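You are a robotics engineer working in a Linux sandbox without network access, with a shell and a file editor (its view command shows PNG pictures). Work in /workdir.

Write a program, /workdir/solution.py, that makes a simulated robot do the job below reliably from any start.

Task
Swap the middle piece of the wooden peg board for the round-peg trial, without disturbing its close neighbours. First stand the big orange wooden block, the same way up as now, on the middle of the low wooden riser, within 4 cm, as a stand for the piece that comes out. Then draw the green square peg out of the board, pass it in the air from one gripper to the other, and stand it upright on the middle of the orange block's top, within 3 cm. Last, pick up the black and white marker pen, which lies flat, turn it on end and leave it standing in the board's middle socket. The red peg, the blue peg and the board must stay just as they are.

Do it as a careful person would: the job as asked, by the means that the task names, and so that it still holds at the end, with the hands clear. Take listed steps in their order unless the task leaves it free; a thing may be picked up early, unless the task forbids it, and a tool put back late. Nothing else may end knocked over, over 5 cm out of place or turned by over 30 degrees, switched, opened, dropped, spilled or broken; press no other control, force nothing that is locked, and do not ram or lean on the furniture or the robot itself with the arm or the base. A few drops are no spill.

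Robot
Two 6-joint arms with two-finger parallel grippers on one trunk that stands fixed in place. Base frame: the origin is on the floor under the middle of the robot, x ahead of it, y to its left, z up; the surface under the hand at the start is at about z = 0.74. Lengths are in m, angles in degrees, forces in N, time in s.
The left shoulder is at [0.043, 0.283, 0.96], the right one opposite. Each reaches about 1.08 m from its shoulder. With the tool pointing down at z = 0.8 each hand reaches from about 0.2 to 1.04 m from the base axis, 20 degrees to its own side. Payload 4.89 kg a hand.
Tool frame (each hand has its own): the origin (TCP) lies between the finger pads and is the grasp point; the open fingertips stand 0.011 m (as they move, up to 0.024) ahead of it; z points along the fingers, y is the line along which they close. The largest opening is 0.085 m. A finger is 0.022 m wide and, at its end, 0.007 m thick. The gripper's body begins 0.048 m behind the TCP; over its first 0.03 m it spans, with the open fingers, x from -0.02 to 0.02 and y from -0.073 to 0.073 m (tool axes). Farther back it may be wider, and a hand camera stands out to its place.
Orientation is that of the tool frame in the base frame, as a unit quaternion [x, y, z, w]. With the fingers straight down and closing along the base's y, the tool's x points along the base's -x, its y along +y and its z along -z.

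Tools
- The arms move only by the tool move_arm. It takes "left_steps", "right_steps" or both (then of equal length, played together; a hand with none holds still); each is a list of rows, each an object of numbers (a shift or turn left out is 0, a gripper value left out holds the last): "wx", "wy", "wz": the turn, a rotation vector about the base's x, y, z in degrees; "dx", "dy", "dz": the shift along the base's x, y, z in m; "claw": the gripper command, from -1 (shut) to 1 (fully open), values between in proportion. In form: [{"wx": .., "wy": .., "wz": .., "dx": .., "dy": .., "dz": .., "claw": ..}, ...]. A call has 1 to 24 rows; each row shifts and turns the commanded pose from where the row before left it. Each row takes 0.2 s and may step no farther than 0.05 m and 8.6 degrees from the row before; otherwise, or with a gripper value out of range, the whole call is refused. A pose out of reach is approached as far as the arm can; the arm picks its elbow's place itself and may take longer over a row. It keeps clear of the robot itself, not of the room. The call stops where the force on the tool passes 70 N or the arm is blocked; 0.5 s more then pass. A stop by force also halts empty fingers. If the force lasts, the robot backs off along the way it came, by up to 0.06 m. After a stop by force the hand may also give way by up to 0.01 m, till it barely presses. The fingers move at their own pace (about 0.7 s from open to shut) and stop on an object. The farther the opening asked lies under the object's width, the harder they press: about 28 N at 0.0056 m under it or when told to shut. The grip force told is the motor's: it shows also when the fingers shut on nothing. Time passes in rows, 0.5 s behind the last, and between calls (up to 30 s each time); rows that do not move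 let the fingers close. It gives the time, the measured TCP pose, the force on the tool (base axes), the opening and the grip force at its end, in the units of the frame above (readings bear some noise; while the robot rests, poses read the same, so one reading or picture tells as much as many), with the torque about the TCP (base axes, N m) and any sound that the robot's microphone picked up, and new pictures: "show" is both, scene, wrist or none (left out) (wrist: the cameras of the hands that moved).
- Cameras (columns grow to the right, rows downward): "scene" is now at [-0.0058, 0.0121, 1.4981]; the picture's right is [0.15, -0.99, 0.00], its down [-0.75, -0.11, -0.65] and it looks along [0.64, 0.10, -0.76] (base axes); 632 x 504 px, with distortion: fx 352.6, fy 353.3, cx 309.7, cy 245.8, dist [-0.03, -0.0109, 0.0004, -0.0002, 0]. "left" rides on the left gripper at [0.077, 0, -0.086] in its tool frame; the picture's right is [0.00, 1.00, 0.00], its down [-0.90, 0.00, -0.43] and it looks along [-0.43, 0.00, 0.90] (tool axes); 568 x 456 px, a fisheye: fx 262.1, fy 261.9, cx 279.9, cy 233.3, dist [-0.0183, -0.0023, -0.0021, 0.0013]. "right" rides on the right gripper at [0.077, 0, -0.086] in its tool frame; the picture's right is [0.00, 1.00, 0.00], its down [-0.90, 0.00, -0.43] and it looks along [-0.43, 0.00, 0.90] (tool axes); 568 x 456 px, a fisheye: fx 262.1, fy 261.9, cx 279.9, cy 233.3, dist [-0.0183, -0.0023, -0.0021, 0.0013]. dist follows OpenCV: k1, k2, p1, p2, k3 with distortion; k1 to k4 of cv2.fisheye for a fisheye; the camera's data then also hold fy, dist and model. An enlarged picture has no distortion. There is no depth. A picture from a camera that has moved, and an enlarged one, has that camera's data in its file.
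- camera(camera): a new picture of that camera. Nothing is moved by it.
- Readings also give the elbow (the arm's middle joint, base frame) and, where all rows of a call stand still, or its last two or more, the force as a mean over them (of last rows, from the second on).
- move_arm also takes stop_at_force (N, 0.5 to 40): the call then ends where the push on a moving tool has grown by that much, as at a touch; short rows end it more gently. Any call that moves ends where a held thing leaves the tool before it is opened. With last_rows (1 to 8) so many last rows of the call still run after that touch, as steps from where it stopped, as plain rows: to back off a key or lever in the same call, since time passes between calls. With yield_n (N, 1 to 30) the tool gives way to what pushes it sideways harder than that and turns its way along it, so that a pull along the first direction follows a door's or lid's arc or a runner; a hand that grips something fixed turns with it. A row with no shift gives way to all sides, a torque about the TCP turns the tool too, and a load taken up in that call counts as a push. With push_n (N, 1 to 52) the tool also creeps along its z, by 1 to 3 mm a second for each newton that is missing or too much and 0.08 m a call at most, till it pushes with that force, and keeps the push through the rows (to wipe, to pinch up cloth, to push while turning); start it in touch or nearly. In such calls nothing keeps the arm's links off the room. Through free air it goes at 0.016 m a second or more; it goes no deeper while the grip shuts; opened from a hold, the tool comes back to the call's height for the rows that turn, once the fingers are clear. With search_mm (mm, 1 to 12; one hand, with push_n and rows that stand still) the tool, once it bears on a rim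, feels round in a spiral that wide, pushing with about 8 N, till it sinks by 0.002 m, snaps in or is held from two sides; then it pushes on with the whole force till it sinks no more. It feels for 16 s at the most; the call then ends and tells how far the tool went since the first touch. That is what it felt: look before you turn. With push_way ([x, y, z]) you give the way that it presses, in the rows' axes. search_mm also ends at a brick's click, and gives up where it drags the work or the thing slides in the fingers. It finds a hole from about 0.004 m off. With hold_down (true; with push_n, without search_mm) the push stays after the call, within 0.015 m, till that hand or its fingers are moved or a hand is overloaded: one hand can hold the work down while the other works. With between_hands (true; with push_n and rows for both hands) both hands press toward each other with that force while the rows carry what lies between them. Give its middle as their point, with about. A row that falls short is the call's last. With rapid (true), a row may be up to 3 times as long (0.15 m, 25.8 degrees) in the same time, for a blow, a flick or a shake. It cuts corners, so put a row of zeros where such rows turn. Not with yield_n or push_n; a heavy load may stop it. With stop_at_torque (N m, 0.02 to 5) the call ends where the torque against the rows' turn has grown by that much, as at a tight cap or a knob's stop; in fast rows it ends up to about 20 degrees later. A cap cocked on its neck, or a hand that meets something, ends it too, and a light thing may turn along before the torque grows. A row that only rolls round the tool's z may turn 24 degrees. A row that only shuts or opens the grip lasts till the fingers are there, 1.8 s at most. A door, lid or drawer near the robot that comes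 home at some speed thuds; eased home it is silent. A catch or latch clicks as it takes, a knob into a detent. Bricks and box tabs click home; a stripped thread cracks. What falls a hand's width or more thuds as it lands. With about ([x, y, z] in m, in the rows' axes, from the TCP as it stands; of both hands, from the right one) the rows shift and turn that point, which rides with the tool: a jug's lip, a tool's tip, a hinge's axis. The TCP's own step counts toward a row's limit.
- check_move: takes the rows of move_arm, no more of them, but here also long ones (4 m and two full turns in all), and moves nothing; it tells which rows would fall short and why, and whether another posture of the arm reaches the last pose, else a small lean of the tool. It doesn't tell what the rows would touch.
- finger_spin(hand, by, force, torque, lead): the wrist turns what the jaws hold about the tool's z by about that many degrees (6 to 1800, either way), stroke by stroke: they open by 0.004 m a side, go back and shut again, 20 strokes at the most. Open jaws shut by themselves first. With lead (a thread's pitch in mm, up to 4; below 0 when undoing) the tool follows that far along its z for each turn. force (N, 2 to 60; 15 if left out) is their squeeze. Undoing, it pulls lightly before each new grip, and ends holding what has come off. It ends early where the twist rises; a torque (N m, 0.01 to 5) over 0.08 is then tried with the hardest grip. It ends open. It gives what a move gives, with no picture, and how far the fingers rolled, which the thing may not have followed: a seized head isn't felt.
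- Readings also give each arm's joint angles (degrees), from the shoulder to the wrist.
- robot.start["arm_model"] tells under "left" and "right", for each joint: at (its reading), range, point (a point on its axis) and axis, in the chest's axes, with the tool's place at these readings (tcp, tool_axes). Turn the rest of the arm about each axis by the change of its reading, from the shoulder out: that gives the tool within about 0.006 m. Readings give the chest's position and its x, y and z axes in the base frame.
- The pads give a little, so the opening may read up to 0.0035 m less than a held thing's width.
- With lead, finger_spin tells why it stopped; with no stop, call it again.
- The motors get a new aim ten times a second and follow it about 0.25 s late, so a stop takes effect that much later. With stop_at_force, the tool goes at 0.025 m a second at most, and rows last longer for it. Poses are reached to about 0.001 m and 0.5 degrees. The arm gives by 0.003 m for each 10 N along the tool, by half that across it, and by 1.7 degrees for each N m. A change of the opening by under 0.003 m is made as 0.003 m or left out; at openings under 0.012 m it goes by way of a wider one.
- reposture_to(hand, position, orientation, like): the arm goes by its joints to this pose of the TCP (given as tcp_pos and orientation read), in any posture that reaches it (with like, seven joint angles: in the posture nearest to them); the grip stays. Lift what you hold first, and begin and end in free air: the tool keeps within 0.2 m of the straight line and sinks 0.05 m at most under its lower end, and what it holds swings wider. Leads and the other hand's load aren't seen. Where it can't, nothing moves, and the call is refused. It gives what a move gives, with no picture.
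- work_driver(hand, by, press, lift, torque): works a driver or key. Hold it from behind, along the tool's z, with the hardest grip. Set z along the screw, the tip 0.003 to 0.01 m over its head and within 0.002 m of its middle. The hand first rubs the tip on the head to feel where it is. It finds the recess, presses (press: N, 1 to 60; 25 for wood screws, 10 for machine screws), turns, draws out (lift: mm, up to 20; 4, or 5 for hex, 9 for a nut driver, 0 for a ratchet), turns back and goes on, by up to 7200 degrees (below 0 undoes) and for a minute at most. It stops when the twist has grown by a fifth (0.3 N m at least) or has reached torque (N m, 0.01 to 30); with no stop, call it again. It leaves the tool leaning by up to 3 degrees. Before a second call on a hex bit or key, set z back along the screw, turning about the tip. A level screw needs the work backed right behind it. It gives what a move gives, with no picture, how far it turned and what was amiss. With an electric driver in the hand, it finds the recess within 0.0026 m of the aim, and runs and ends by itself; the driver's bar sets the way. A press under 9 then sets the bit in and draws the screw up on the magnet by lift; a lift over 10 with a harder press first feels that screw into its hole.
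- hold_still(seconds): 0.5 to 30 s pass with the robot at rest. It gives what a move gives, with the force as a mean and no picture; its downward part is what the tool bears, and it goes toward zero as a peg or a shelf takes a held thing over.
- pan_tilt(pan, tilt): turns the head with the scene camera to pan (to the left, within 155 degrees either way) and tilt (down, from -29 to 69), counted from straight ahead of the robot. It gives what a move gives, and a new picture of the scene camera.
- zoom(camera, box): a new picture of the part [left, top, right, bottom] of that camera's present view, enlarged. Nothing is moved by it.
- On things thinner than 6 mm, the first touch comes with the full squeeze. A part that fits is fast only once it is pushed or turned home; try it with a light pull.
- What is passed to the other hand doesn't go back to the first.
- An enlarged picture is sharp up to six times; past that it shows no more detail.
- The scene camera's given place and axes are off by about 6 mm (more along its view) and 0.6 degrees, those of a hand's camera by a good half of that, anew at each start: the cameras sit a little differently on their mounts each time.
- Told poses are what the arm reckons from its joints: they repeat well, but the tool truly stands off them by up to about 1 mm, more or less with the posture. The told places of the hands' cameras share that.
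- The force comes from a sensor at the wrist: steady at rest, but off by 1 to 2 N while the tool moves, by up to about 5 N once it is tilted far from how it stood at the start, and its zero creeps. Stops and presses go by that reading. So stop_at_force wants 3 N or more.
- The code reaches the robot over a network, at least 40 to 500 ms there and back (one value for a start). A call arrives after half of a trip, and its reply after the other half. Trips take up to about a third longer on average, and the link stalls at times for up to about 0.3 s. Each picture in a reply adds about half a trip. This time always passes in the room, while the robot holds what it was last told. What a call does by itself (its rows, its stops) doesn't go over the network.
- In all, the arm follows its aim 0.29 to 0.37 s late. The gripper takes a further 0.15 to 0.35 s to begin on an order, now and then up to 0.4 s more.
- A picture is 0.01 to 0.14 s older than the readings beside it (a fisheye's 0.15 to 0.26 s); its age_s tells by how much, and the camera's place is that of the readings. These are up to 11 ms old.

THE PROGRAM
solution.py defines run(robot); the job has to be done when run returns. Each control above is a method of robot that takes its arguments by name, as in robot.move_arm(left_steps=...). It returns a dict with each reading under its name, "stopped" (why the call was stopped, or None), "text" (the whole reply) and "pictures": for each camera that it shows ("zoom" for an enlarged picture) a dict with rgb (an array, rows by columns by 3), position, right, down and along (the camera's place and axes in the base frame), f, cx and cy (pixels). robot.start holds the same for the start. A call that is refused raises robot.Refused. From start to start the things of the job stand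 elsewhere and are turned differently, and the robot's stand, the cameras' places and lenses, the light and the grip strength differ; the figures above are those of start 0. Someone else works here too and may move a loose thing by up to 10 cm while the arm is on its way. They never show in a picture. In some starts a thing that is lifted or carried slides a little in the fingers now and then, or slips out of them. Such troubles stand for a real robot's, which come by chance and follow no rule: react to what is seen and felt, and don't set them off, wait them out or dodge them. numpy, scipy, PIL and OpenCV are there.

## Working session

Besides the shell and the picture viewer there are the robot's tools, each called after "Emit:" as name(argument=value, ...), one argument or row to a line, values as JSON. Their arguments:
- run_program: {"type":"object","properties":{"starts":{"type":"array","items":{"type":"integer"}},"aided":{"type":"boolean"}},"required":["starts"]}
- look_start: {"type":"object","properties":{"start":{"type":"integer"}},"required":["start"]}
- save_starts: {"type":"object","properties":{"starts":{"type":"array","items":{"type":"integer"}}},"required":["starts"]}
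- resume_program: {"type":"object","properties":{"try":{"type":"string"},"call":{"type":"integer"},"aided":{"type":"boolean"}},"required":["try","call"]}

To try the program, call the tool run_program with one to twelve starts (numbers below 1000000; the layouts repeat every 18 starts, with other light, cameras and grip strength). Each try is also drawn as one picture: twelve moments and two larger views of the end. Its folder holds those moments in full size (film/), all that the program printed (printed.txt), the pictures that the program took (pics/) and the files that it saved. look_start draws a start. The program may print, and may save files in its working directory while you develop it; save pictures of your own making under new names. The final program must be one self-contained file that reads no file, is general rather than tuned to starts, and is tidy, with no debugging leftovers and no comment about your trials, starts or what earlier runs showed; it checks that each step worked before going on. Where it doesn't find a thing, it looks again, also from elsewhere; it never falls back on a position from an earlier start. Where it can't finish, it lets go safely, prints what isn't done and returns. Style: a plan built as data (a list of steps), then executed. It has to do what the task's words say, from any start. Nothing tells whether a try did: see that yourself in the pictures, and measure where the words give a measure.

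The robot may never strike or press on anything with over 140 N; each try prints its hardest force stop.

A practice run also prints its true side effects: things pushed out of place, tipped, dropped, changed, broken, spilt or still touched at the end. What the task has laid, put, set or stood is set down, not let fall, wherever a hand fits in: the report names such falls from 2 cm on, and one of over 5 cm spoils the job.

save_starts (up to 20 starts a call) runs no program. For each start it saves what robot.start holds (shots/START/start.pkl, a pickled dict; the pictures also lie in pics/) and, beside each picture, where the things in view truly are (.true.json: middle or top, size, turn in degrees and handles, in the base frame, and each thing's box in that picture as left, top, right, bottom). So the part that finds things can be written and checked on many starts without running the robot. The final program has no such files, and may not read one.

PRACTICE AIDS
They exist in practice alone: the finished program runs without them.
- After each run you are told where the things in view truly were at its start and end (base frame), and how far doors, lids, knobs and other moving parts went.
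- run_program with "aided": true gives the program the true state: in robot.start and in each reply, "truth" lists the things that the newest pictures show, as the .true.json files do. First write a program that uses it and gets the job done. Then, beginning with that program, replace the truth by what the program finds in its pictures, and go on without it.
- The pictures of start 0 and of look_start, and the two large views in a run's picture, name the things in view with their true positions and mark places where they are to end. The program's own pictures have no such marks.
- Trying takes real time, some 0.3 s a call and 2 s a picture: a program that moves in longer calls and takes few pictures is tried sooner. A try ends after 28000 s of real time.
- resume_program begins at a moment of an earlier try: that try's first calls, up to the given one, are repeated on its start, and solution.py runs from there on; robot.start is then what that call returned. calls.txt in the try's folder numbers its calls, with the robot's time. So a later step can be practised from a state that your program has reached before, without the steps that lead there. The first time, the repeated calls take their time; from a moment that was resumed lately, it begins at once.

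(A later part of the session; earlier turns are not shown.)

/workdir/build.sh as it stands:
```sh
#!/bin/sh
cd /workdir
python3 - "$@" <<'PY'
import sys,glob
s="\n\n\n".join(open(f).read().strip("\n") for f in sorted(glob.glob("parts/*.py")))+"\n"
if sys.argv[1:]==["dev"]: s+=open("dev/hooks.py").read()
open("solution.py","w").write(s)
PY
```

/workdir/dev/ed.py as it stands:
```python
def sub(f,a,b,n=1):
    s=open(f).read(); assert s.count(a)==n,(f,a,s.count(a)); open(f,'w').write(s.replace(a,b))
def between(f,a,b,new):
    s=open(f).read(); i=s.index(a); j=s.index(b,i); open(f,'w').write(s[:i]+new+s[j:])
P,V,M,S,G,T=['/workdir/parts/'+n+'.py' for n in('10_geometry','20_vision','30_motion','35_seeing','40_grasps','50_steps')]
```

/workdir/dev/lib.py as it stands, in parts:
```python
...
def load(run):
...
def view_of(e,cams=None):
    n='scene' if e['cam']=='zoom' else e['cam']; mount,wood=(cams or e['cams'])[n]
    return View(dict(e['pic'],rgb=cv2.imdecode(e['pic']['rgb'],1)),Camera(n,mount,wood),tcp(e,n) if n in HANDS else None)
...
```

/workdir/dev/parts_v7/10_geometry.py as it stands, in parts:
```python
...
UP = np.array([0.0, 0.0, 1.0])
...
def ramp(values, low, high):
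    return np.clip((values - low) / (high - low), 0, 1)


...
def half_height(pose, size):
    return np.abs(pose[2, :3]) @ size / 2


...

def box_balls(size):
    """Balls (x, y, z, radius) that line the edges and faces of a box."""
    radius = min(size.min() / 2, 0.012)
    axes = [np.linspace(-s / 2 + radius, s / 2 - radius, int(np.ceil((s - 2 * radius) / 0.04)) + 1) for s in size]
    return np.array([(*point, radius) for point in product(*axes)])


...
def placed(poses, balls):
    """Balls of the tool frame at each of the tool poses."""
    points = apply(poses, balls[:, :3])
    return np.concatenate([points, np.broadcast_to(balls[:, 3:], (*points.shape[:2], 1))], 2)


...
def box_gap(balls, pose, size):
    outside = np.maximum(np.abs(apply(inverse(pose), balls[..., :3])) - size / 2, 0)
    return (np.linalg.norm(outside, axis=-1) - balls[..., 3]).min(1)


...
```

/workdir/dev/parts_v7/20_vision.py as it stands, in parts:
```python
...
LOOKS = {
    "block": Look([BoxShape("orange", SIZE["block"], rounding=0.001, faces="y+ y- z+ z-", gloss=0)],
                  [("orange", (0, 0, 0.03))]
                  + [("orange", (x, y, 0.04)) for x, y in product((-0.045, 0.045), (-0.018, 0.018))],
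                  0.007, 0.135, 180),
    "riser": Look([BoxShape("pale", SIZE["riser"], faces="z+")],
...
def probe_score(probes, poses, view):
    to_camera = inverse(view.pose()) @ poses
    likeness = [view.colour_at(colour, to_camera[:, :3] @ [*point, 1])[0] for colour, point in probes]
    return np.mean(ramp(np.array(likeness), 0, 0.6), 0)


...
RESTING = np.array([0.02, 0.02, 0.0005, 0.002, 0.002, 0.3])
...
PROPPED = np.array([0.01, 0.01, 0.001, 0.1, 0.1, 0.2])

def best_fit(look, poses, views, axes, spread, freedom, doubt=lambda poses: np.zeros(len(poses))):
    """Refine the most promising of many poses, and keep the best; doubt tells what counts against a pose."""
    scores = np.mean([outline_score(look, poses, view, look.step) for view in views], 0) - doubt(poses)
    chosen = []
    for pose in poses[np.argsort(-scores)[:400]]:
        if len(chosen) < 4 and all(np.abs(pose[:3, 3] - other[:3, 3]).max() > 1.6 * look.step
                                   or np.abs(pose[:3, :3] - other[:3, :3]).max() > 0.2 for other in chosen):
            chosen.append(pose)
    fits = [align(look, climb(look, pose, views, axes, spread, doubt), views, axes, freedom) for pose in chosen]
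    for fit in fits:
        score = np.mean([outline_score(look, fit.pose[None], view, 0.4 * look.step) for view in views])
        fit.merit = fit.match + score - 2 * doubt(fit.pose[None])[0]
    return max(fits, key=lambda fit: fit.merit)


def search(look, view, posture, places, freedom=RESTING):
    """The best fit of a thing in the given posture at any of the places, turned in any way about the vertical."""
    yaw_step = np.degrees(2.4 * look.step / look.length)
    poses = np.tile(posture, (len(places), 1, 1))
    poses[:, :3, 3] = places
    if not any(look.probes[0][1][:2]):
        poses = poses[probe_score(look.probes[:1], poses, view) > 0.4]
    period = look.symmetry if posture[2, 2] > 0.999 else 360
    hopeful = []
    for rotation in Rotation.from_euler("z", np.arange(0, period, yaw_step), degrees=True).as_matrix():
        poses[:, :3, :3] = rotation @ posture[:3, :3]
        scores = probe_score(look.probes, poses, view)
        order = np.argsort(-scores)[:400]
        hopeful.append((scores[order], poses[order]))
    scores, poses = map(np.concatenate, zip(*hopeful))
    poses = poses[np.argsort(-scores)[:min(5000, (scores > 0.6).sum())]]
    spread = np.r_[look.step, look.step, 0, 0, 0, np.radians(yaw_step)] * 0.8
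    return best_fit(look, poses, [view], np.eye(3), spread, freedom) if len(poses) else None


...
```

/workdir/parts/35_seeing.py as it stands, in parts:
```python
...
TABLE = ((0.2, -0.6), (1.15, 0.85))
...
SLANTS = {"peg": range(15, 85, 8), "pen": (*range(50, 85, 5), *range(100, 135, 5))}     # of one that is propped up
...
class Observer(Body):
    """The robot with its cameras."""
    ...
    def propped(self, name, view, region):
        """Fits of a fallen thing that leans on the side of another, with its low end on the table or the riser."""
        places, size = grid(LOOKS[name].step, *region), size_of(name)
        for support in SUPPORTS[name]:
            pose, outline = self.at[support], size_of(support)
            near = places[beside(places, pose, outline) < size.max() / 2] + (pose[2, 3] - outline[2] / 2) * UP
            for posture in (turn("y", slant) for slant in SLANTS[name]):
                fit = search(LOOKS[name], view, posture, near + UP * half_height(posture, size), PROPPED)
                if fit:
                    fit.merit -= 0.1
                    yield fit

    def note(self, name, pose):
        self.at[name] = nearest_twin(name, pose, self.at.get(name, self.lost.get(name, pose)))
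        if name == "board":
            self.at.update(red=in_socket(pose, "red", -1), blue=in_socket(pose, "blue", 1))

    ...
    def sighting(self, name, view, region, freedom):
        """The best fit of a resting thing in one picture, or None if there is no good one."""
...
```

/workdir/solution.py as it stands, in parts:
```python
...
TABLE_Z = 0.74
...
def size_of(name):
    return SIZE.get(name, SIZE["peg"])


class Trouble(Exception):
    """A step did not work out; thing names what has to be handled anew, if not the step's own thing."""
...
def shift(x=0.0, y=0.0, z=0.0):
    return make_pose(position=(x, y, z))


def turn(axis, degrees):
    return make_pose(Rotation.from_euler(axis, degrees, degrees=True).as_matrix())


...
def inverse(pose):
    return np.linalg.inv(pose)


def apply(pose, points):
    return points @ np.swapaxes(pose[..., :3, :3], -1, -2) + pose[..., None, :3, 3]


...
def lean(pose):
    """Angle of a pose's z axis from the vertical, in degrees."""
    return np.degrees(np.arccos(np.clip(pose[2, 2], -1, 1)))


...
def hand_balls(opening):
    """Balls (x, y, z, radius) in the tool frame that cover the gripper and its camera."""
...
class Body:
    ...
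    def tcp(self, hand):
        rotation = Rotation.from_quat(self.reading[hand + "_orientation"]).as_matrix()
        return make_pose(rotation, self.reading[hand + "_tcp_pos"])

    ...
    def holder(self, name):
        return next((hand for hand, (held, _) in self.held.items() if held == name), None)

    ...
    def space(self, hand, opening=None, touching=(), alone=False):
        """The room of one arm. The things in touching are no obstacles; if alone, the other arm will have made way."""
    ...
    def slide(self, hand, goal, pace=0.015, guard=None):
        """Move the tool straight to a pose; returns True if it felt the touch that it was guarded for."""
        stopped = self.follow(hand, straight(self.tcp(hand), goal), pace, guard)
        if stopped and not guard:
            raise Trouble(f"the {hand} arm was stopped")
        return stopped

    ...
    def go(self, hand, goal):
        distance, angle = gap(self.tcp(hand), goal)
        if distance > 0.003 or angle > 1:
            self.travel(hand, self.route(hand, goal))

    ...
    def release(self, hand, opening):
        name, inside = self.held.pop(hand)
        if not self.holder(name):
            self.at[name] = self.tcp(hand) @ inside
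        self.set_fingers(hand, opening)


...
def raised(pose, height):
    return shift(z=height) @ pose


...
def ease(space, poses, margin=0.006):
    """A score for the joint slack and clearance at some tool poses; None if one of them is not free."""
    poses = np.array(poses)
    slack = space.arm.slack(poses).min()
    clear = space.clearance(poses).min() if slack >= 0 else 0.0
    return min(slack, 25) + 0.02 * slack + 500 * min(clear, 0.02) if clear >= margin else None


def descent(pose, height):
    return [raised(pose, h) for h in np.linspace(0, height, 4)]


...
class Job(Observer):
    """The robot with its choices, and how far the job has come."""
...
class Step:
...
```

```bash
cd /workdir && grep -v '^\s*$' runs/021_start447/printed.txt | cut -c1-150 | sed -n 20,75p
```

```text
 613.0 spot board True err [ 0.1  0.3 -0.1] true tilt 0 m 1.00
 615.3 spot peg True err [ 1.5  0.3 -0.4] true tilt 90 m 1.00/0.20/0.95
 615.3 choose_grip peg left [  0.458  -0.173   0.767 -76.265   0.    -35.018] False None | lean 90 hd -76
 626.6 spot peg True err [-0.1 -0.2 -0.3] true tilt 90 m 0.58/1.00
 631.5 still_there peg True m 1.00
 638.4 grasp left peg True 0.0301
 642.3 check_grip left peg slid 1.8 lean 89.8 err [0.3 0.1 1. ] true tilt 90 m 0.73
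 642.3 spot block True err [ 2.1  2.  -0.2] true tilt 0 m 0.07/1.00/0.01
stand the peg on the middle of the block: the block does not stand at its place
 642.3 choose_spot left [   0.439   -0.171    0.766 -121.697   -0.859  -35.139]
 654.3   stopped: pick/put_aside/set_down stopped in row 11 (left hand): the force on the tool changed by as much as was asked; the 
 669.2 spot board True err [ 0.   0.3 -0.1] true tilt 0 m 1.00
 671.6 spot block True err [1.2 2.  0.3] true tilt 0 m 0.25/0.98/0.92
 671.6 choose_grip block left [  1.012   0.153   0.891 128.916  -0.031 -44.88 ] False [-0.04  0.    0.  ] | lean 0 hd -65
 684.1 spot block True err [-0.6  0.7 -1. ] true tilt 0 m 1.00/1.00
 688.6 still_there block True m 1.00
 695.6 grasp left block True 0.0549
pick up the orange block: the block could not be lifted where it was and has been drawn nearer
 712.8 spot board True err [ 0.   0.3 -0.1] true tilt 0 m 1.00
 715.1 spot block True err [ 2.9  2.4 -0.7] true tilt 0 m 0.30/0.96/0.98
 715.1 choose_grip block left [  1.007   0.111   0.896 128.718  -0.013 -35.904] False None | lean 0 hd -59
 728.2 spot block True err [-0.8  1.5 -0.9] true tilt 0 m 1.00/1.00
 732.8 still_there block True m 0.81
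 740.6 grasp left block True 0.0549
 744.3 check_grip left block slid 2.3 lean 1.0 err [-0.9  1.5  0.2] true tilt 0 m 0.63
 744.3 choose_place block [  0.997   0.054   0.895 139.499   0.776 -36.462]
 753.6 check_grip left block slid 0.1 lean 1.1 err [-1.3  1.5  0.5] true tilt 1 m 0.55
 763.0   stopped: put stopped in row 11 (left hand): the force on the tool changed by as much as was asked; the 
 780.9 spot board True err [ 0.1  0.3 -0.1] true tilt 0 m 0.60/1.00
 783.3 spot peg True err [ 1.  -0.3 -0.2] true tilt 90 m 1.00/0.38/1.00
 783.3 choose_grip peg left [   0.439   -0.174    0.766 -121.417    0.     -44.999] False None | lean 90 hd -121
 795.0 spot peg True err [-0.9 -0.6 -0.3] true tilt 90 m 0.58/1.00
 799.9 still_there peg True m 1.00
 806.8 grasp left peg True 0.0301
 810.5 check_grip left peg slid 1.1 lean 90.5 err [-0.  -0.6  1.1] true tilt 90 m 0.73
 810.5 spot block True err [ 2.1  1.7 -0.6] true tilt 0 m 0.26/0.89/0.93
 810.5 choose_place peg [  0.991   0.055   0.974 -10.548   0.137  45.344]
 819.3   stopped: put/carry stopped in row 17 (left hand): the held thing left the tool; the commanded pose is now the
 819.3   TRUE SLIDE peg in left [13.  0. 26.] -> [-29. -59. 128.] tilt 90 z 0.755 put/carry
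stand the peg on the middle of the block: the peg slipped out of the left hand
 829.9 spot board True err [ 0.   0.3 -0.1] true tilt 0 m 1.00
 832.2 spot peg True err [ 1.4  1.2 -0.2] true tilt 90 m 1.00/0.46/1.00
 832.2 choose_grip peg left [  0.619  -0.127   0.767 -93.161   0.    -35.002] False None | lean 90 hd -93
 844.1 spot peg True err [-0.1 -0.5 -0.3] true tilt 90 m 0.58/1.00
 849.0 still_there peg True m 1.00
 855.6 grasp left peg True 0.0301
 859.2 check_grip left peg slid 1.5 lean 89.8 err [-0.5 -1.3  0.8] true tilt 90 m 0.77
 859.2 spot block True err [ 1.3  1.7 -0.1] true tilt 0 m 0.91/0.89
 859.2 choose_place peg [  0.99    0.058   0.971 -30.67   -0.011  54.854]
 873.3 check_grip left peg slid 1.2 lean 0.5 err [-1.2  1.4  0.4] true tilt 0 m 0.74
 873.3 block_below True err [ 1.3  1.7 -0.1] true tilt 0 m 0.96
 882.9   stopped: put stopped in row 12 (left hand): the force on the tool changed by as much as was asked; the 
 898.4 spot board True err [ 0.   0.3 -0.1] true tilt 0 m 0.87/1.00
 900.7 spot pen True err [-2.   0.7  0.1] true tilt 0 m 0.38/0.88/0.00
 900.7 choose_grip pen left [  0.449   0.584   0.767  42.089  -0.    -44.96 ] False None | lean 90 hd 42
 917.9 spot pen True err [-0.2  1.6  0.4] true tilt 0 m 0.84/0.00
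```

```bash
cd /workdir && cat > dev/scen.py <<'EOF'

# development only: deliberate releases in awkward places
MOST_SETBACKS=60
def leaning(name,edge,toward,slant,height):
    w,_,l=size_of(name); s,c=np.sin(np.radians(slant)),np.cos(np.radians(slant))
    along=(height)/c   # from the foot's lowest edge to the contact
    base=shift(edge[0],edge[1],TABLE_Z)@turn("z",toward)@shift(-along*s,0,0)@turn("y",slant)
    return base@shift(-w/2,0,l/2)
def flat(name,x,y,z,toward): return shift(x,y,z+size_of(name)[0]/2)@turn("z",toward)@turn("y",90)
SCEN=SCENES
_put=put
def put(job,name):
    while SCEN.get(name):
        label,thing=SCEN[name].pop(0); hand=job.holder(name); inside=job.held[hand][1]; opts=[]
        sp=job.space(hand,size_of(name)[0]+.012,(name,),alone=True)
        for flip,roll in product((0,180),range(0,360,90 if name=="peg" else 15)):
            pose=raised(thing@turn("x",flip)@turn("z",roll)@inverse(inside),0.003)
            for up in (0,.01,.02,.03):
                sc=ease(sp,descent(raised(pose,up),.06),.003)
                if sc is not None and apply(pose,hand_balls(.04)[:,:3])[:,2].min()+up>TABLE_Z+.008: opts.append((sc-2000*up,raised(pose,up))); break
        if not opts: print("SCEN skipped",label); continue
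        pose=max(opts,key=lambda o:o[0])[1]; print("SCEN",label,thing[:3,3].round(3),round(lean(thing)))
        job.go(hand,raised(pose,.07)); job.slide(hand,pose,.004,4)
        job.release(hand,size_of(name)[0]+.012); job.lost[name]=job.at.pop(name)
        job.slide(hand,raised(job.tcp(hand),.07)); job.setbacks=0
        raise Trouble("let go on purpose")
    _put(job,name)
PLAN=[Step(s.title,put if s.action is _put else s.action,s.thing) for s in PLAN]
Job.stray=lambda self,count:self.random.normal(size=count)
EOF
python3 dev/mkresume.py 017_start447 478.4 447 block left 'job.table=job.scene()' >/dev/null
sed 's/SCENES/{"peg":[("riser lean",leaning("peg",(.877,-.08),0,25,.073)),("board lean",leaning("peg",(.64,.191),0,50,.042)),("board end lean",leaning("peg",(.68,.081),90,35,.042)),("board top",flat("peg",.68,.225,.782,0)),("along board",flat("peg",.622,.2,.74,90))]}/' dev/scen.py >> solution.py; echo 'PLAN=PLAN[:5]' >> solution.py
```

```text
(no output)
```

Emit:
resume_program(
  try="017_start447",
  call=239,
  aided=true,
)

```text
start 447: the program ran to its end; ended at 1210 s after 288 calls; force stops 0; side effects: none; picture: runs/022_start447/film.png
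truly, at the start (base frame, m): wooden block middle [0.439, 0.244, 0.786], turned 13.0 degrees; wooden riser top [0.996, 0.052, 0.813], turned -90.0 degrees; green square peg middle [0.68, 0.191, 0.794], turned -90.0 degrees; marker pen middle [0.442, 0.575, 0.749], turned 42.0 degrees; middle peg socket top [0.68, 0.191, 0.752], turned -90.0 degrees; red square peg middle [0.68, 0.261, 0.794], turned -90.0 degrees; blue square peg middle [0.68, 0.121, 0.794], turned -90.0 degrees; peg board middle [0.68, 0.191, 0.761], turned -90.0 degrees; thin hex key middle [0.575, 0.64, 0.741], turned 97.0 degrees; dark hex key middle [0.766, 0.553, 0.741], turned 15.0 degrees
truly, at the end (base frame, m): wooden block middle [0.995, 0.051, 0.859], turned 130.0 degrees; wooden riser top [0.996, 0.052, 0.813], turned -90.0 degrees; green square peg middle [0.994, 0.053, 0.948], turned -10.0 degrees; marker pen middle [0.442, 0.575, 0.749], turned 42.0 degrees; middle peg socket top [0.68, 0.191, 0.752], turned -90.0 degrees; red square peg middle [0.68, 0.261, 0.794], turned -90.0 degrees; blue square peg middle [0.68, 0.121, 0.794], turned -90.0 degrees; wooden riser middle [0.996, 0.052, 0.776], turned -90.0 degrees; peg board middle [0.68, 0.191, 0.761], turned -90.0 degrees
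```

```bash
cd /workdir && grep -v '^\s*$' runs/022_start447/printed.txt | grep -v -E 'spot board|stopped:|check_grip|still_there.*True' | cut -c1-140
```

```text
 481.6 fence_off edge -0.39
SCEN riser lean [ 0.847 -0.08   0.785] 25
stand the peg on the middle of the block: let go on purpose
 511.9 spot peg True err [ 0.8  0.8 -0.3] true tilt 25 m 1.00/0.93/0.92
 511.9 choose_grip peg left [ 0.837 -0.08   0.785  3.924  0.    36.061] True None | lean 14 hd 4
 531.5 spot peg True err [-0.9 -0.2 -0.8] true tilt 25 m 0.69/0.58/0.61
 531.5 choose_grip peg left [ 0.847 -0.08   0.813 -0.295  0.    21.526] False None | lean 23 hd -0
 544.4 spot peg True err [-0.4  0.3 -1.2] true tilt 25 m 0.69/0.63/0.53
 561.8 grasp left peg True 0.0301
SCEN board lean [0.613 0.191 0.779] 50
stand the peg on the middle of the block: let go on purpose
 597.5 spot peg True err [-5.3  1.1  5.9] true tilt 50 m 1.00/1.00/1.00
 597.5 choose_grip peg left [ 0.614  0.19   0.812  6.201  7.104 35.254] False None | lean 15 hd -22
 612.3 spot peg True err [29.  -4.5  3.5] true tilt 50 m 0.88/0.71/0.58
 612.3 choose_grip peg right [  0.63    0.189   0.814 175.414   0.      0.767] True None | lean 39 hd 175
 635.1 spot peg True err [11.2 -3.7  5.1] true tilt 50 m 1.00/0.97/0.71
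 635.1 choose_grip peg left [ 0.629  0.189  0.813  5.73   0.    12.966] False None | lean 32 hd 6
 656.8 spot peg True err [-1.1 -2.   3. ] true tilt 50 m 1.00/0.78/0.63
 656.8 choose_grip peg left [ 0.624  0.19   0.808  0.001  0.    -2.478] False None | lean 47 hd 0
 668.8 spot peg True err [ 23.4 -10.7   5.4] true tilt 50 m 0.91/0.75/0.68
 668.8 choose_grip peg left [  0.634   0.18    0.813 126.739  -6.201  21.078] False None | lean 25 hd 140
 683.6 spot peg True err [-0.3 -0.   0.3] true tilt 50 m 1.00/0.82/0.56
 683.6 choose_grip peg left [ 0.591  0.192  0.774 -0.673  0.    40.689] True None | lean 131 hd 179
 700.0 spot peg True err [42.7  0.4  0.5] true tilt 50 m 1.00/0.58/0.61
 700.0 choose_grip peg left [   0.638    0.192    0.808 -179.326    0.     -10.642] True None | lean 51 hd -179
 719.7 spot peg True err [-0.4 -0.1  1.5] true tilt 50 m 1.00/1.00/0.57
 719.7 choose_grip peg left [ 0.604  0.192  0.786 -0.083  0.    41.209] True None | lean 131 hd 180
 738.4 spot peg True err [43.  -1.8  0.6] true tilt 50 m 1.00/0.86/0.49
 738.4 choose_grip peg left [  0.638   0.191   0.808 176.621   0.    -10.31 ] True None | lean 50 hd 177
draw the green peg out of the board: the peg does not keep still
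 756.7 spot peg True err [23.3 -2.5  5.1] true tilt 50 m 1.00/1.00/1.00
 756.7 choose_grip peg left [   0.631    0.192    0.812 -164.814    7.876   13.92 ] False None | lean 32 hd -178
 775.1 spot peg True err [10.8  5.9  5.1] true tilt 50 m 1.00/0.62/0.53
 775.1 choose_grip peg left [ 0.63   0.197  0.812 -5.528  0.    10.19 ] False None | lean 35 hd -6
 792.0 spot peg True err [-1.1  2.1  3. ] true tilt 50 m 1.00/0.85/0.73
 792.0 choose_grip peg left [ 0.624  0.194  0.808  0.534  0.    -2.283] False None | lean 47 hd 1
 803.5 spot peg True err [-0.1  0.8 -0.1] true tilt 50 m 0.97/0.69/0.63
 813.5 spot peg True err [ 0.   0.3 -0.2] true tilt 50 m 1.00/0.69/0.67
 830.2 grasp left peg True 0.0301
SCEN board end lean [0.68  0.064 0.783] 35
stand the peg on the middle of the block: let go on purpose
 866.3 spot peg True err [0.4 0.2 0.6] true tilt 32 m 0.88/0.93/0.90
 866.3 choose_grip peg left [ 0.685  0.068  0.813 90.177  0.    13.811] False None | lean 31 hd 90
 883.3 spot peg True err [-0.2  0.2 -0.3] true tilt 32 m 0.69/0.60/0.61
 893.8 spot peg True err [-1.5 18.1  0.9] true tilt 32 m 0.69/0.60/0.58
 893.8 choose_grip peg left [  0.684   0.075   0.812 -91.79   -1.732  32.877] False None | lean 15 hd -85
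 911.7 spot peg True err [-1.8  2.3  0.1] true tilt 32 m 0.43/0.40/0.36
 911.7 choose_grip peg left [ 0.684  0.07   0.813 81.937  0.    13.961] False None | lean 31 hd 82
 928.0 spot peg True err [-0.   0.4 -0.2] true tilt 32 m 0.66/0.61/0.60
 939.5 spot peg True err [-1.7 18.1  0.9] true tilt 32 m 0.72/0.61/0.61
 939.5 choose_grip peg left [ 0.684  0.075  0.812 87.601  1.602 62.947] False None | lean 15 hd -86
 953.2 spot peg True err [ 5.6 72.7 -7.4] true tilt 32 m 0.67/0.52/0.51
draw the green peg out of the board: there is no way to take the peg
 972.1 spot peg True err [0.4 0.2 0.6] true tilt 32 m 0.88/0.90/0.88
 972.1 choose_grip peg left [ 0.685  0.068  0.813 90.162  0.    13.803] False None | lean 31 hd 90
 987.7 spot peg True err [-2.  17.9  0.9] true tilt 32 m 0.75/0.60/0.62
 987.7 choose_grip peg left [  0.684   0.074   0.812 -91.519  -2.689  32.854] False None | lean 15 hd -82
1006.6 spot peg True err [-0.2  9.6  1. ] true tilt 32 m 0.44/0.42/0.37
1006.6 choose_grip peg left [ 0.685  0.074  0.814 86.768  0.    21.503] False None | lean 23 hd 87
1022.5 spot peg True err [-0.2 -0.  -0.2] true tilt 32 m 0.62/0.65/0.57
1034.0 spot peg True err [ 2.4 23.9  1. ] true tilt 32 m 0.66/0.58/0.57
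1034.0 choose_grip peg left [  0.684   0.085   0.818 -82.234   5.862  17.469] True None | lean 23 hd -96
1053.6 spot peg True err [  4.9 -19.8  -4.1] true tilt 32 m 0.42/0.30/0.33
1053.6 choose_grip peg left [ 0.691  0.023  0.773 93.301 -0.    44.708] True None | lean 135 hd -87
1070.4 spot peg True err [ 0.3 -1.   1.2] true tilt 32 m 1.00/1.00/0.62
1070.4 choose_grip peg left [ 0.685  0.063  0.814 81.777  0.    22.329] False None | lean 23 hd 82
1083.2 spot peg True err [-0.3 -0.1 -0.1] true tilt 32 m 0.66/0.65/0.61
1095.0 spot peg True err [-0.4  0.3 -0. ] true tilt 32 m 0.66/0.64/0.58
1112.4 grasp left peg True 0.0301
draw the green peg out of the board: the peg slid in the fingers
1137.2 spot peg True err [ 0.9  1.1 -0.4] true tilt 21 m 0.65/0.82/0.85
1137.2 choose_grip peg left [ 0.688  0.064  0.813 86.77   0.    24.852] False None | lean 20 hd 87
1153.6 spot peg True err [-0.9  1.6 -0.4] true tilt 21 m 0.69/0.61/0.54
1171.4 grasp left peg True 0.0301
SCEN skipped board top
SCEN skipped along board
1175.1 spot block False err [-1.   2.   0.7] true tilt 0 m 0.17/0.27/0.27
1175.1 choose_place peg [ 0.984  0.054  0.975 -9.442  0.16  43.784]
1190.7 block_below True err [-1.   2.   0.7] true tilt 0 m 0.84
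The job is done.
..........
```

```bash
cd /workdir && cat > /tmp/e.py <<'EOF'
exec(open('dev/ed.py').read())
sub(P,'''def box_balls(size):''','''def box_balls(size, pitch=0.04):''')
sub(P,'''(s - 2 * radius) / 0.04))''','''(s - 2 * radius) / pitch))''')
sub(V,'''def best_fit(look, poses, views, axes, spread, freedom, doubt=lambda poses: np.zeros(len(poses))):''','''def no_doubt(poses):
    return np.zeros(len(poses))


def best_fit(look, poses, views, axes, spread, freedom, doubt=no_doubt):''')
sub(V,'''def search(look, view, posture, places, freedom=RESTING):''','''def search(look, view, posture, places, freedom=RESTING, doubt=no_doubt):''')
sub(V,'''        scores = probe_score(look.probes, poses, view)
''','''        scores = probe_score(look.probes, poses, view) - doubt(poses)
''')
sub(V,'''spread, freedom) if len(poses) else None
''','''spread, freedom, doubt) if len(poses) else None


def search_propped(name, view, slant, places, support, outline):
    """The best fit of a rod that stands on the places at a slant, with its upper half resting on a support."""
    posture, balls = turn("y", slant), box_balls(size_of(name), 0.008)
    upper = balls[balls[:, 2] * posture[2, 2] > 0]

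    def doubt(poses):
        apart, sunk = box_gap(placed(poses, upper), support, outline), -box_gap(placed(poses, balls), support, outline)
        return 0.05 + 0.4 * (ramp(apart, 0.004, 0.014) + ramp(sunk, 0.001, 0.008))

    return search(LOOKS[name], view, posture, places + UP * half_height(posture, size_of(name)), PROPPED, doubt)
''')
between(S,'''            for posture in (turn("y", slant)''','''    def note(''','''            for slant in SLANTS[name]:
                yield search_propped(name, view, slant, near, pose, outline)

''')
EOF
python3 /tmp/e.py; awk 'length>120{print FILENAME": "FNR": "length}' parts/*.py
cat > dev/t_prop.py <<'EOF'
exec(open('/workdir/dev/lib.py').read())
from multiprocessing import Pool
name=sys.argv[2]; L=load(sys.argv[1])
def one(k):
    e=L[k]; t=e['R'][name]; o=Observer.__new__(Observer); o.at=dict(e['at']); o.lost={name:np.eye(4)}; v=view_of(e)
    c=np.array(t['centre']); t0=time.time()
    f=o.sighting(name,v,(c[:2]-.14,c[:2]+.14) if e['cam']!='scene' else TABLE,RESTING)
    return f"{e['clock']:7.1f} {e['cam']:5} tilt {t['tilt']} "+("none" if f is None else f"err {((f.pose[:3,3]-c)*1000).round()} lean {lean(f.pose):.0f} m {f.match:.2f} merit {f.merit:.2f}")+f" {time.time()-t0:.1f}s"
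ks=[k for k,e in enumerate(L) if e['tag'] in('pick/find','pick/aim') and name in e['R'] and 12<e['R'][name]['tilt']<85]
with Pool(2) as p: print('\n'.join(p.map(one,ks)))
EOF
python3 dev/t_prop.py 022_start447 peg
```

```text
  511.9 scene tilt 25 err [ 2.  3. -2.] lean 0 m 1.00 merit 2.00 0.8s
  511.9 zoom  tilt 25 err [ 2.  1. -0.] lean 28 m 1.00 merit 1.90 4.1s
  531.5 left  tilt 25 err [-0.  0. -1.] lean 25 m 1.00 merit 1.90 4.6s
  544.4 left  tilt 25 err [-0.  0. -1.] lean 25 m 1.00 merit 1.90 4.5s
  597.5 scene tilt 50 err [-13.  -3.  18.] lean 90 m 1.00 merit 2.00 1.0s
  597.5 zoom  tilt 50 err [1. 0. 1.] lean 45 m 1.00 merit 1.90 4.1s
  612.3 left  tilt 50 err [-1. -1.  1.] lean 46 m 1.00 merit 1.90 4.8s
  635.1 right tilt 50 err [  9. -10.   5.] lean 38 m 1.00 merit 1.90 4.6s
  656.8 left  tilt 50 err [-1. -2.  3.] lean 47 m 1.00 merit 1.90 4.5s
  668.8 left  tilt 50 err [-1.  0.  1.] lean 45 m 1.00 merit 1.90 4.4s
  683.6 left  tilt 50 err [-0. -0.  1.] lean 48 m 1.00 merit 1.90 5.4s
  700.0 left  tilt 50 err [-2.  0. -0.] lean 50 m 1.00 merit 1.90 5.1s
  719.7 left  tilt 50 err [-0. -0.  2.] lean 49 m 1.00 merit 1.90 4.7s
  738.4 left  tilt 50 err [-1.  1. -0.] lean 50 m 1.00 merit 1.90 5.1s
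  756.7 scene tilt 50 err [-13.  -3.  18.] lean 90 m 1.00 merit 2.00 1.0s
  756.7 zoom  tilt 50 err [ 0. -0.  1.] lean 48 m 1.00 merit 1.90 4.5s
  775.1 left  tilt 50 err [11.  6.  5.] lean 35 m 1.00 merit 1.90 5.0s
  792.0 left  tilt 50 err [-1.  1.  1.] lean 47 m 1.00 merit 1.90 4.6s
  803.5 left  tilt 50 err [-0.  1. -0.] lean 49 m 1.00 merit 1.90 4.6s
  813.5 left  tilt 50 err [ 0.  0. -0.] lean 49 m 1.00 merit 1.90 4.8s
  866.3 scene tilt 32 err [ 31.   5. -29.] lean 90 m 1.00 merit 2.00 1.6s
  866.3 zoom  tilt 32 err [0. 0. 1.] lean 31 m 1.00 merit 1.90 5.5s
  883.3 left  tilt 32 err [-0.  0. -0.] lean 31 m 1.00 merit 1.90 5.0s
  893.8 left  tilt 32 err [-0.  0. -0.] lean 32 m 1.00 merit 1.90 5.1s
  911.7 left  tilt 32 err [1. 2. 0.] lean 31 m 0.92 merit 1.73 4.5s
  928.0 left  tilt 32 err [-0.  0. -0.] lean 32 m 1.00 merit 1.90 4.9s
  939.5 left  tilt 32 err [-0.  0. -0.] lean 31 m 1.00 merit 1.90 5.0s
  953.2 left  tilt 32 err [-1. -0. -0.] lean 30 m 0.75 merit 1.40 5.3s
  972.1 scene tilt 32 err [ 31.   5. -29.] lean 90 m 1.00 merit 2.00 1.7s
  972.1 zoom  tilt 32 err [0. 0. 1.] lean 31 m 1.00 merit 1.90 5.1s
  987.7 left  tilt 32 err [-0.  0. -0.] lean 31 m 1.00 merit 1.90 4.9s
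 1006.6 left  tilt 32 err [ 4.  0. -0.] lean 33 m 0.92 merit 1.73 4.6s
 1022.5 left  tilt 32 err [-0. -0. -0.] lean 31 m 1.00 merit 1.90 4.3s
 1034.0 left  tilt 32 err [-0.  0. -0.] lean 31 m 1.00 merit 1.90 3.9s
 1053.6 left  tilt 32 err [  5. -20.  -4.] lean 45 m 1.00 merit 1.45 3.2s
 1070.4 left  tilt 32 err [ 0. -1.  1.] lean 23 m 1.00 merit 1.90 3.8s
 1083.2 left  tilt 32 err [-0. -0. -0.] lean 30 m 1.00 merit 1.90 4.0s
 1095.0 left  tilt 32 err [-0.  0.  0.] lean 31 m 1.00 merit 1.90 3.5s
 1137.2 scene tilt 21 err [ 33.   4. -30.] lean 90 m 1.00 merit 1.96 1.2s
 1137.2 zoom  tilt 21 err [ 1.  1. -0.] lean 20 m 1.00 merit 1.90 4.1s
 1153.6 left  tilt 21 err [-1.  2. -0.] lean 22 m 1.00 merit 1.90 3.8s
```

```bash
cd /workdir && python3 dev/mkresume.py 017_start447 478.4 447 block left 'job.table=job.scene()' >/dev/null
sed 's/SCENES/{"peg":[("open",flat("peg",.5,.05,.74,20)),("board top",flat("peg",.68,.2,.782,20)),("along board",flat("peg",.622,.2,.74,90))],"pen":[("board lean",leaning("pen",(.64,.225),0,62,.042)),("riser lean",leaning("pen",(.877,-.08),0,45,.073)),("board top",flat("pen",.68,.225,.782,0)),("along riser",flat("pen",.865,-.05,.74,90)),("behind board",flat("pen",.732,.2,.74,90)),("on riser",flat("pen",.93,.2,.813,60))]}/' dev/scen.py >> solution.py
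```

```text
(no output)
```

Emit:
resume_program(
  try="017_start447",
  call=239,
  aided=true,
)

```text
start 447: the program did not end by itself; ended at 17566 s after 1983 calls; force stops 0; side effects: none; picture: runs/023_start447/film.png
truly, at the start (base frame, m): wooden block middle [0.439, 0.244, 0.786], turned 13.0 degrees; wooden riser top [0.996, 0.052, 0.813], turned -90.0 degrees; green square peg middle [0.68, 0.191, 0.794], turned -90.0 degrees; marker pen middle [0.442, 0.575, 0.749], turned 42.0 degrees; middle peg socket top [0.68, 0.191, 0.752], turned -90.0 degrees; red square peg middle [0.68, 0.261, 0.794], turned -90.0 degrees; blue square peg middle [0.68, 0.121, 0.794], turned -90.0 degrees; peg board middle [0.68, 0.191, 0.761], turned -90.0 degrees; thin hex key middle [0.575, 0.64, 0.741], turned 97.0 degrees; dark hex key middle [0.766, 0.553, 0.741], turned 15.0 degrees
truly, at the end (base frame, m): wooden block middle [0.995, 0.051, 0.859], turned 130.0 degrees; wooden riser top [0.996, 0.052, 0.813], turned -90.0 degrees; green square peg middle [0.998, 0.053, 0.948], turned -10.0 degrees; marker pen middle [0.932, 0.201, 0.822], turned -120.0 degrees; middle peg socket top [0.679, 0.191, 0.752], turned -90.0 degrees; red square peg middle [0.679, 0.261, 0.794], turned -90.0 degrees; blue square peg middle [0.679, 0.121, 0.794], turned -90.0 degrees; thin hex key middle [0.575, 0.64, 0.741], turned 97.0 degrees
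truly, parts that move: socket screw turns from 0 (shut) to 270 (open) degrees: 0 at the start, 0 to 0 on the way, 0 at the end
 to take the pen
15044.8 spot board True err [-0.2  0.4 -0. ] true tilt 0 m 1.00
       in socket [0.6384 0.2024 0.8141] lean 21.8 match 0.44
       in socket [0.6835 0.209  0.8214] lean 13.7 match 0.52
15352.5 spot pen True err [168.7 241.3 -73. ] true tilt 179 m 0.09/0.31/0.31
pick up the marker pen: there is no way to take the pen
15383.8 spot board True err [-0.3  0.4 -0. ] true tilt 0 m 1.00
       in socket [0.6435 0.209  0.8085] lean 39.7 match 0.42
       in socket [0.6861 0.2083 0.8189] lean 12.8 match 0.42
       in socket [0.6799 0.1632 0.8129] lean 37.7 match 0.41
15690.8 spot pen True err [168.8 241.9 -73. ] true tilt 179 m 0.29/0.31/0.30
pick up the marker pen: there is no way to take the pen
15722.0 spot board True err [-0.3  0.4 -0. ] true tilt 0 m 1.00
       in socket [0.6642 0.1558 0.8085] lean 138.6 match 0.41
       in socket [0.6343 0.2065 0.8097] lean 21.7 match 0.48
16027.3 spot pen True err [168.9 241.9 -73.1] true tilt 179 m 0.26/0.34/0.30
pick up the marker pen: there is no way to take the pen
16058.6 spot board True err [-0.3  0.4 -0.1] true tilt 0 m 1.00
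       in socket [0.6452 0.1784 0.8095] lean 35.4 match 0.47
       in socket [0.6623 0.1573 0.8101] lean 140.0 match 0.41
       in socket [0.6449 0.2079 0.8076] lean 39.6 match 0.47
       in socket [0.6835 0.2081 0.8192] lean 13.6 match 0.52
16374.6 spot pen True err [169.  242.2 -73. ] true tilt 179 m 0.09/0.29/0.31
pick up the marker pen: there is no way to take the pen
16405.9 spot board True err [-0.3  0.3 -0. ] true tilt 0 m 1.00
       in socket [0.6373 0.215  0.8093] lean 20.1 match 0.47
       in socket [0.6836 0.2084 0.8191] lean 14.0 match 0.51
16735.9 spot pen True err [168.8 241.8 -73.1] true tilt 179 m 0.17/0.32/0.31
pick up the marker pen: there is no way to take the pen
16767.2 spot board True err [-0.4  0.3 -0.1] true tilt 0 m 1.00
       in socket [0.6406 0.1746 0.8085] lean 34.3 match 0.45
       in socket [0.641  0.2073 0.8091] lean 28.4 match 0.42
17067.3 spot pen True err [168.9 241.6 -73. ] true tilt 179 m 0.16/0.31/0.30
pick up the marker pen: there is no way to take the pen
17098.6 spot board True err [-0.3  0.3 -0. ] true tilt 0 m 1.00
       in socket [0.6448 0.1852 0.8079] lean 39.0 match 0.42
       in socket [0.654  0.1745 0.8159] lean 144.1 match 0.45
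17406.9 spot pen True err [168.6 241.6 -73. ] true tilt 179 m 0.30/0.29/0.29
pick up the marker pen: there is no way to take the pen
17438.1 spot board True err [-0.3  0.3 -0. ] true tilt 0 m 1.00
```

```bash
cd /workdir; grep -v '^\s*$' runs/023_start447/printed.txt | grep -v -E 'spot board|stopped:|check_grip|still_there.*True|in socket' | cut -c1-140 | head -130; ls runs/023_start447 runs/023_start447/pics | head -20;  ls runs/023_start447/pics | wc -l
```

```text
 481.6 fence_off edge -0.39
SCEN open [0.5   0.05  0.755] 90
stand the peg on the middle of the block: let go on purpose
 514.7 spot peg True err [ 0.4  0.3 -0.1] true tilt 90 m 1.00/0.33/1.00
 514.7 choose_grip peg left [  0.513   0.062   0.767  24.017   0.    -35.023] False None | lean 90 hd 24
 524.8 spot peg True err [ 0.3  1.1 -0.4] true tilt 90 m 0.58/1.00
 528.0   TRUE MOVE peg [0.492 0.053 0.755] -> [0.54  0.112 0.755] tilt 90 pick/aim
 529.3 still_there peg False m 0.00
 534.5 spot peg True err [-8.9 -3.2  0. ] true tilt 90 m 0.53/0.62
 534.5 choose_grip peg left [  0.551   0.118   0.767  23.839   0.    -35.   ] False None | lean 90 hd 24
 540.9 spot peg True err [ 1.4  1.4 -0.4] true tilt 90 m 0.58/1.00
 545.6 spot peg True err [ 1.1  1.2 -0.2] true tilt 90 m 0.58/1.00
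 557.2 grasp left peg True 0.0301
SCEN board top [0.68  0.2   0.797] 90
stand the peg on the middle of the block: let go on purpose
 600.1 spot peg True err [ 0.5  1.2 -0.2] true tilt 90 m 0.84/1.00/0.62
 600.1 choose_grip peg left [ 0.673  0.199  0.809 19.612  0.    19.96 ] True None | lean 90 hd -160
 612.4 spot peg True err [ 0.1  0.8 -0.6] true tilt 90 m 0.46/1.00/0.40
 625.2 grasp left peg True 0.0301
 628.9 choose_spot left [ 0.44  -0.054  0.767 19.485 -0.047 20.387]
draw the green peg out of the board: the peg lay awkwardly and has been shifted
 662.3 spot peg True err [ 0.9  0.5 -0.1] true tilt 90 m 1.00/0.33/1.00
 662.3 choose_grip peg left [   0.425   -0.059    0.766 -160.267    0.     -44.979] False None | lean 90 hd -160
 675.5 spot peg True err [-1.5  0.1 -0.3] true tilt 90 m 0.58/1.00
 686.8 grasp left peg True 0.0301
SCEN skipped along board
 690.4 spot block True err [ 2.9  2.  -0.9] true tilt 0 m 0.15/0.91/0.97
 690.4 choose_place peg [  0.985   0.055   0.973 -10.216   0.121  46.804]
 710.8 block_below True err [ 2.9  2.  -0.9] true tilt 0 m 0.78
 738.5 spot pen True err [-2.   0.8  0. ] true tilt 0 m 0.32/0.87/0.00
 738.5 choose_grip pen left [  0.449   0.584   0.767  42.105   0.    -44.962] False None | lean 90 hd 42
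 755.1 spot pen True err [-0.2  1.7  0.2] true tilt 0 m 0.91/0.00
 766.8 grasp left pen True 0.0168
SCEN board lean [0.616 0.225 0.78 ] 62
stand the pen in the middle socket: let go on purpose
 801.5 spot pen True err [-3.5  1.1  3.5] true tilt 22 m 0.16/0.10/0.10
 801.5 choose_grip pen left [  0.597   0.223   0.797  -0.225   0.    -22.946] False None | lean 68 hd -0
 851.6 spot pen True err [-0.4  1.9  2.5] true tilt 22 m 0.13/0.23/0.24
 863.7 spot pen True err [-0.3  2.3  2.4] true tilt 22 m 0.15/0.23/0.20
 878.6 spot pen True err [-0.4  2.3  2.3] true tilt 22 m 0.13/0.21/0.17
 900.0 grasp left pen True 0.0168
SCEN riser lean [ 0.845 -0.08   0.794] 45
stand the pen in the middle socket: let go on purpose
 937.8 spot pen True err [ 1.   2.5 -0. ] true tilt 37 m 0.07/0.08/0.07
 937.8 choose_grip pen right [ 0.827 -0.083  0.807 -3.152  0.    -8.162] False None | lean 53 hd -3
1007.0 spot pen True err [1.  1.4 0.1] true tilt 37 m 0.30/0.39/0.19
1007.0 choose_grip pen right [ 0.827 -0.085  0.807 -3.117  0.    -9.05 ] False None | lean 54 hd -3
1022.2 spot pen True err [ 1.   1.3 -0.1] true tilt 37 m 0.29/0.40/0.20
1044.4 grasp right pen True 0.0168
SCEN skipped board top
SCEN skipped along riser
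SCEN behind board [0.732 0.2   0.749] 90
stand the pen in the middle socket: let go on purpose
1321.6 spot pen True err [0.4 1.1 0. ] true tilt 18 m 0.56/0.40/0.51
1321.6 choose_grip pen left [  0.73    0.202   0.782 -88.184   0.     -0.   ] False [ 0.02       -0.03464102  0.        ] | lean 90 hd -88
1334.4 spot pen True err [0.6 0.8 0.2] true tilt 18 m 0.54/0.59/0.42
1364.8   TRUE MOVE pen [0.73  0.201 0.749] -> [0.736 0.177 0.75 ] tilt 36 pick
pick up the marker pen: the pen could not be lifted where it was and has been drawn nearer
1617.8 spot pen True err [-0.2  1.6 -1. ] true tilt 36 m 0.84/0.78/0.69
1617.8 choose_grip pen left [  0.736   0.179   0.782 -88.076   0.     -0.   ] False [0.02       0.03464102 0.        ] | lean 90 hd -88
1655.0 spot pen True err [ 0.7  1.3 -0.8] true tilt 36 m 0.63/0.43/0.28
1684.6   TRUE MOVE pen [0.736 0.177 0.75 ] -> [0.741 0.196 0.75 ] tilt 103 pick
pick up the marker pen: the pen could not be lifted where it was and has been drawn nearer
1936.8 spot pen True err [-2.3  0.6 -1.1] true tilt 108 m 0.26/0.42/0.53
1936.8 choose_grip pen left [ 0.739  0.197  0.782 92.483  0.    -0.   ] False [ 0.02       -0.03464102  0.        ] | lean 90 hd -88
1948.9 spot pen True err [-1.1  0.2 -1.1] true tilt 108 m 0.65/0.27/0.24
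1979.8   TRUE MOVE pen [0.741 0.196 0.75 ] -> [0.748 0.172 0.749] tilt 162 pick
pick up the marker pen: the pen could not be lifted where it was and has been drawn nearer
2229.8 spot pen True err [-2.7  1.2  0. ] true tilt 162 m 0.28/0.47/0.52
2229.8 choose_grip pen left [ 0.745  0.173  0.782 61.593  0.    -0.   ] False [0.02       0.03464102 0.        ] | lean 90 hd -88
2243.6 spot pen True err [-1.2  0.9  0.2] true tilt 162 m 0.26/0.31/0.33
2272.4   TRUE MOVE pen [0.748 0.172 0.749] -> [0.764 0.2   0.748] tilt 163 pick
pick up the marker pen: the pen could not be lifted where it was and has been drawn nearer
2340.6 spot pen True err [-0.4  1.9  1. ] true tilt 162 m 0.68/0.70/0.63
2340.6 choose_grip pen left [ 0.764  0.2    0.767 90.785  0.    10.02 ] True None | lean 90 hd -89
2403.8 spot pen True err [-1.8  0.8  1.2] true tilt 162 m 0.22/0.27/0.15
2416.1 grasp left pen True 0.0168
2419.7 choose_spot left [ 0.45  -0.053  0.766 91.871  0.019 10.387]
pick up the marker pen: the pen lay awkwardly and has been shifted
2454.1 spot pen True err [-0.1 -0.2  1.1] true tilt 162 m 0.37/0.99/0.00
2454.1 choose_grip pen left [  0.451  -0.064   0.767 -87.797   0.    -44.989] False None | lean 90 hd -88
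2472.8 spot pen True err [-1.1 -0.9  1.3] true tilt 162 m 0.99/0.23
2484.7 grasp left pen True 0.0168
SCEN on riser [0.93  0.2   0.822] 90
stand the pen in the middle socket: let go on purpose
2812.0 spot pen True err [168.8 241.6 -73. ] true tilt 179 m 0.36/0.27/0.26
pick up the marker pen: there is no way to take the pen
3130.5 spot pen True err [168.8 241.9 -73. ] true tilt 179 m 0.31/0.30/0.25
pick up the marker pen: there is no way to take the pen
3457.1 spot pen True err [168.7 242.  -73. ] true tilt 179 m 0.17/0.27/0.27
pick up the marker pen: there is no way to take the pen
3803.4 spot pen True err [168.7 242.  -73. ] true tilt 179 m 0.30/0.30/0.24
pick up the marker pen: there is no way to take the pen
4127.0 spot pen True err [168.7 241.8 -73. ] true tilt 179 m 0.15/0.29/0.28
pick up the marker pen: there is no way to take the pen
4491.5 spot pen True err [168.8 242.1 -73. ] true tilt 179 m 0.27/0.27/0.26
pick up the marker pen: there is no way to take the pen
4819.5 spot pen True err [-41.7 278.6 -73. ] true tilt 179 m 0.31/0.30/0.25
4819.5 choose_grip pen left [  0.879   0.484   0.767 156.962   0.    -45.007] False None | lean 90 hd 157
4860.5 spot pen False err [-41.7 278.6 -73. ] true tilt 179 m 0.44/0.00
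pick up the marker pen: the pen is not where it was
5164.5 spot pen True err [125.2 150.9 -45.5] true tilt 179 m 0.22/0.30/0.25
pick up the marker pen: there is no way to take the pen
5542.2 spot pen True err [168.7 242.2 -73. ] true tilt 179 m 0.40/0.30/0.29
pick up the marker pen: there is no way to take the pen
5857.4 spot pen True err [169.7 237.2 -73. ] true tilt 179 m 0.28/0.32/0.30
pick up the marker pen: there is no way to take the pen
6200.9 spot pen True err [ -3.8 263.  -73. ] true tilt 179 m 0.28/0.31/0.30
6200.9 choose_grip pen left [  0.917   0.468   0.767 158.585   0.    -44.994] False None | lean 90 hd -21
6241.6 spot pen False err [ -3.8 263.  -73. ] true tilt 179 m 0.14/0.11/0.15
pick up the marker pen: the pen is not where it was
6592.1 spot pen True err [169.1 242.1 -73.1] true tilt 179 m 0.32/0.28/0.26
pick up the marker pen: there is no way to take the pen
6908.3 spot pen True err [169.  241.9 -73. ] true tilt 179 m 0.31/0.32/0.27
pick up the marker pen: there is no way to take the pen
7228.0 spot pen True err [168.8 241.6 -73. ] true tilt 179 m 0.35/0.28/0.28
pick up the marker pen: there is no way to take the pen
7558.0 spot pen True err [169.  241.9 -73.1] true tilt 179 m 0.31/0.30/0.26
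pick up the marker pen: there is no way to take the pen
7886.1 spot pen True err [168.7 242.2 -73.1] true tilt 179 m 0.26/0.28/0.31
pick up the marker pen: there is no way to take the pen
8249.6 spot pen True err [168.9 242.  -73. ] true tilt 179 m 0.20/0.33/0.27
pick up the marker pen: there is no way to take the pen
8581.9 spot pen True err [168.7 241.5 -73. ] true tilt 179 m 0.28/0.30/0.29
pick up the marker pen: there is no way to take the pen
8920.6 spot pen True err [168.8 241.9 -73. ] true tilt 179 m 0.20/0.32/0.24
pick up the marker pen: there is no way to take the pen
9256.7 spot pen True err [168.9 242.1 -73. ] true tilt 179 m 0.31/0.32/0.32
pick up the marker pen: there is no way to take the pen
9593.9 spot pen True err [168.9 241.9 -73. ] true tilt 179 m 0.32/0.30/0.29
runs/023_start447:
calls.txt
film
film.png
pics
printed.txt
solution.py

runs/023_start447/pics:
1007_left.json
1007_left.png
1013_zoom.json
1013_zoom.png
1014_scene.json
1014_scene.png
1015_zoom.json
1015_zoom.png
1016_scene.json
1016_scene.png
1017_zoom.json
1412
```

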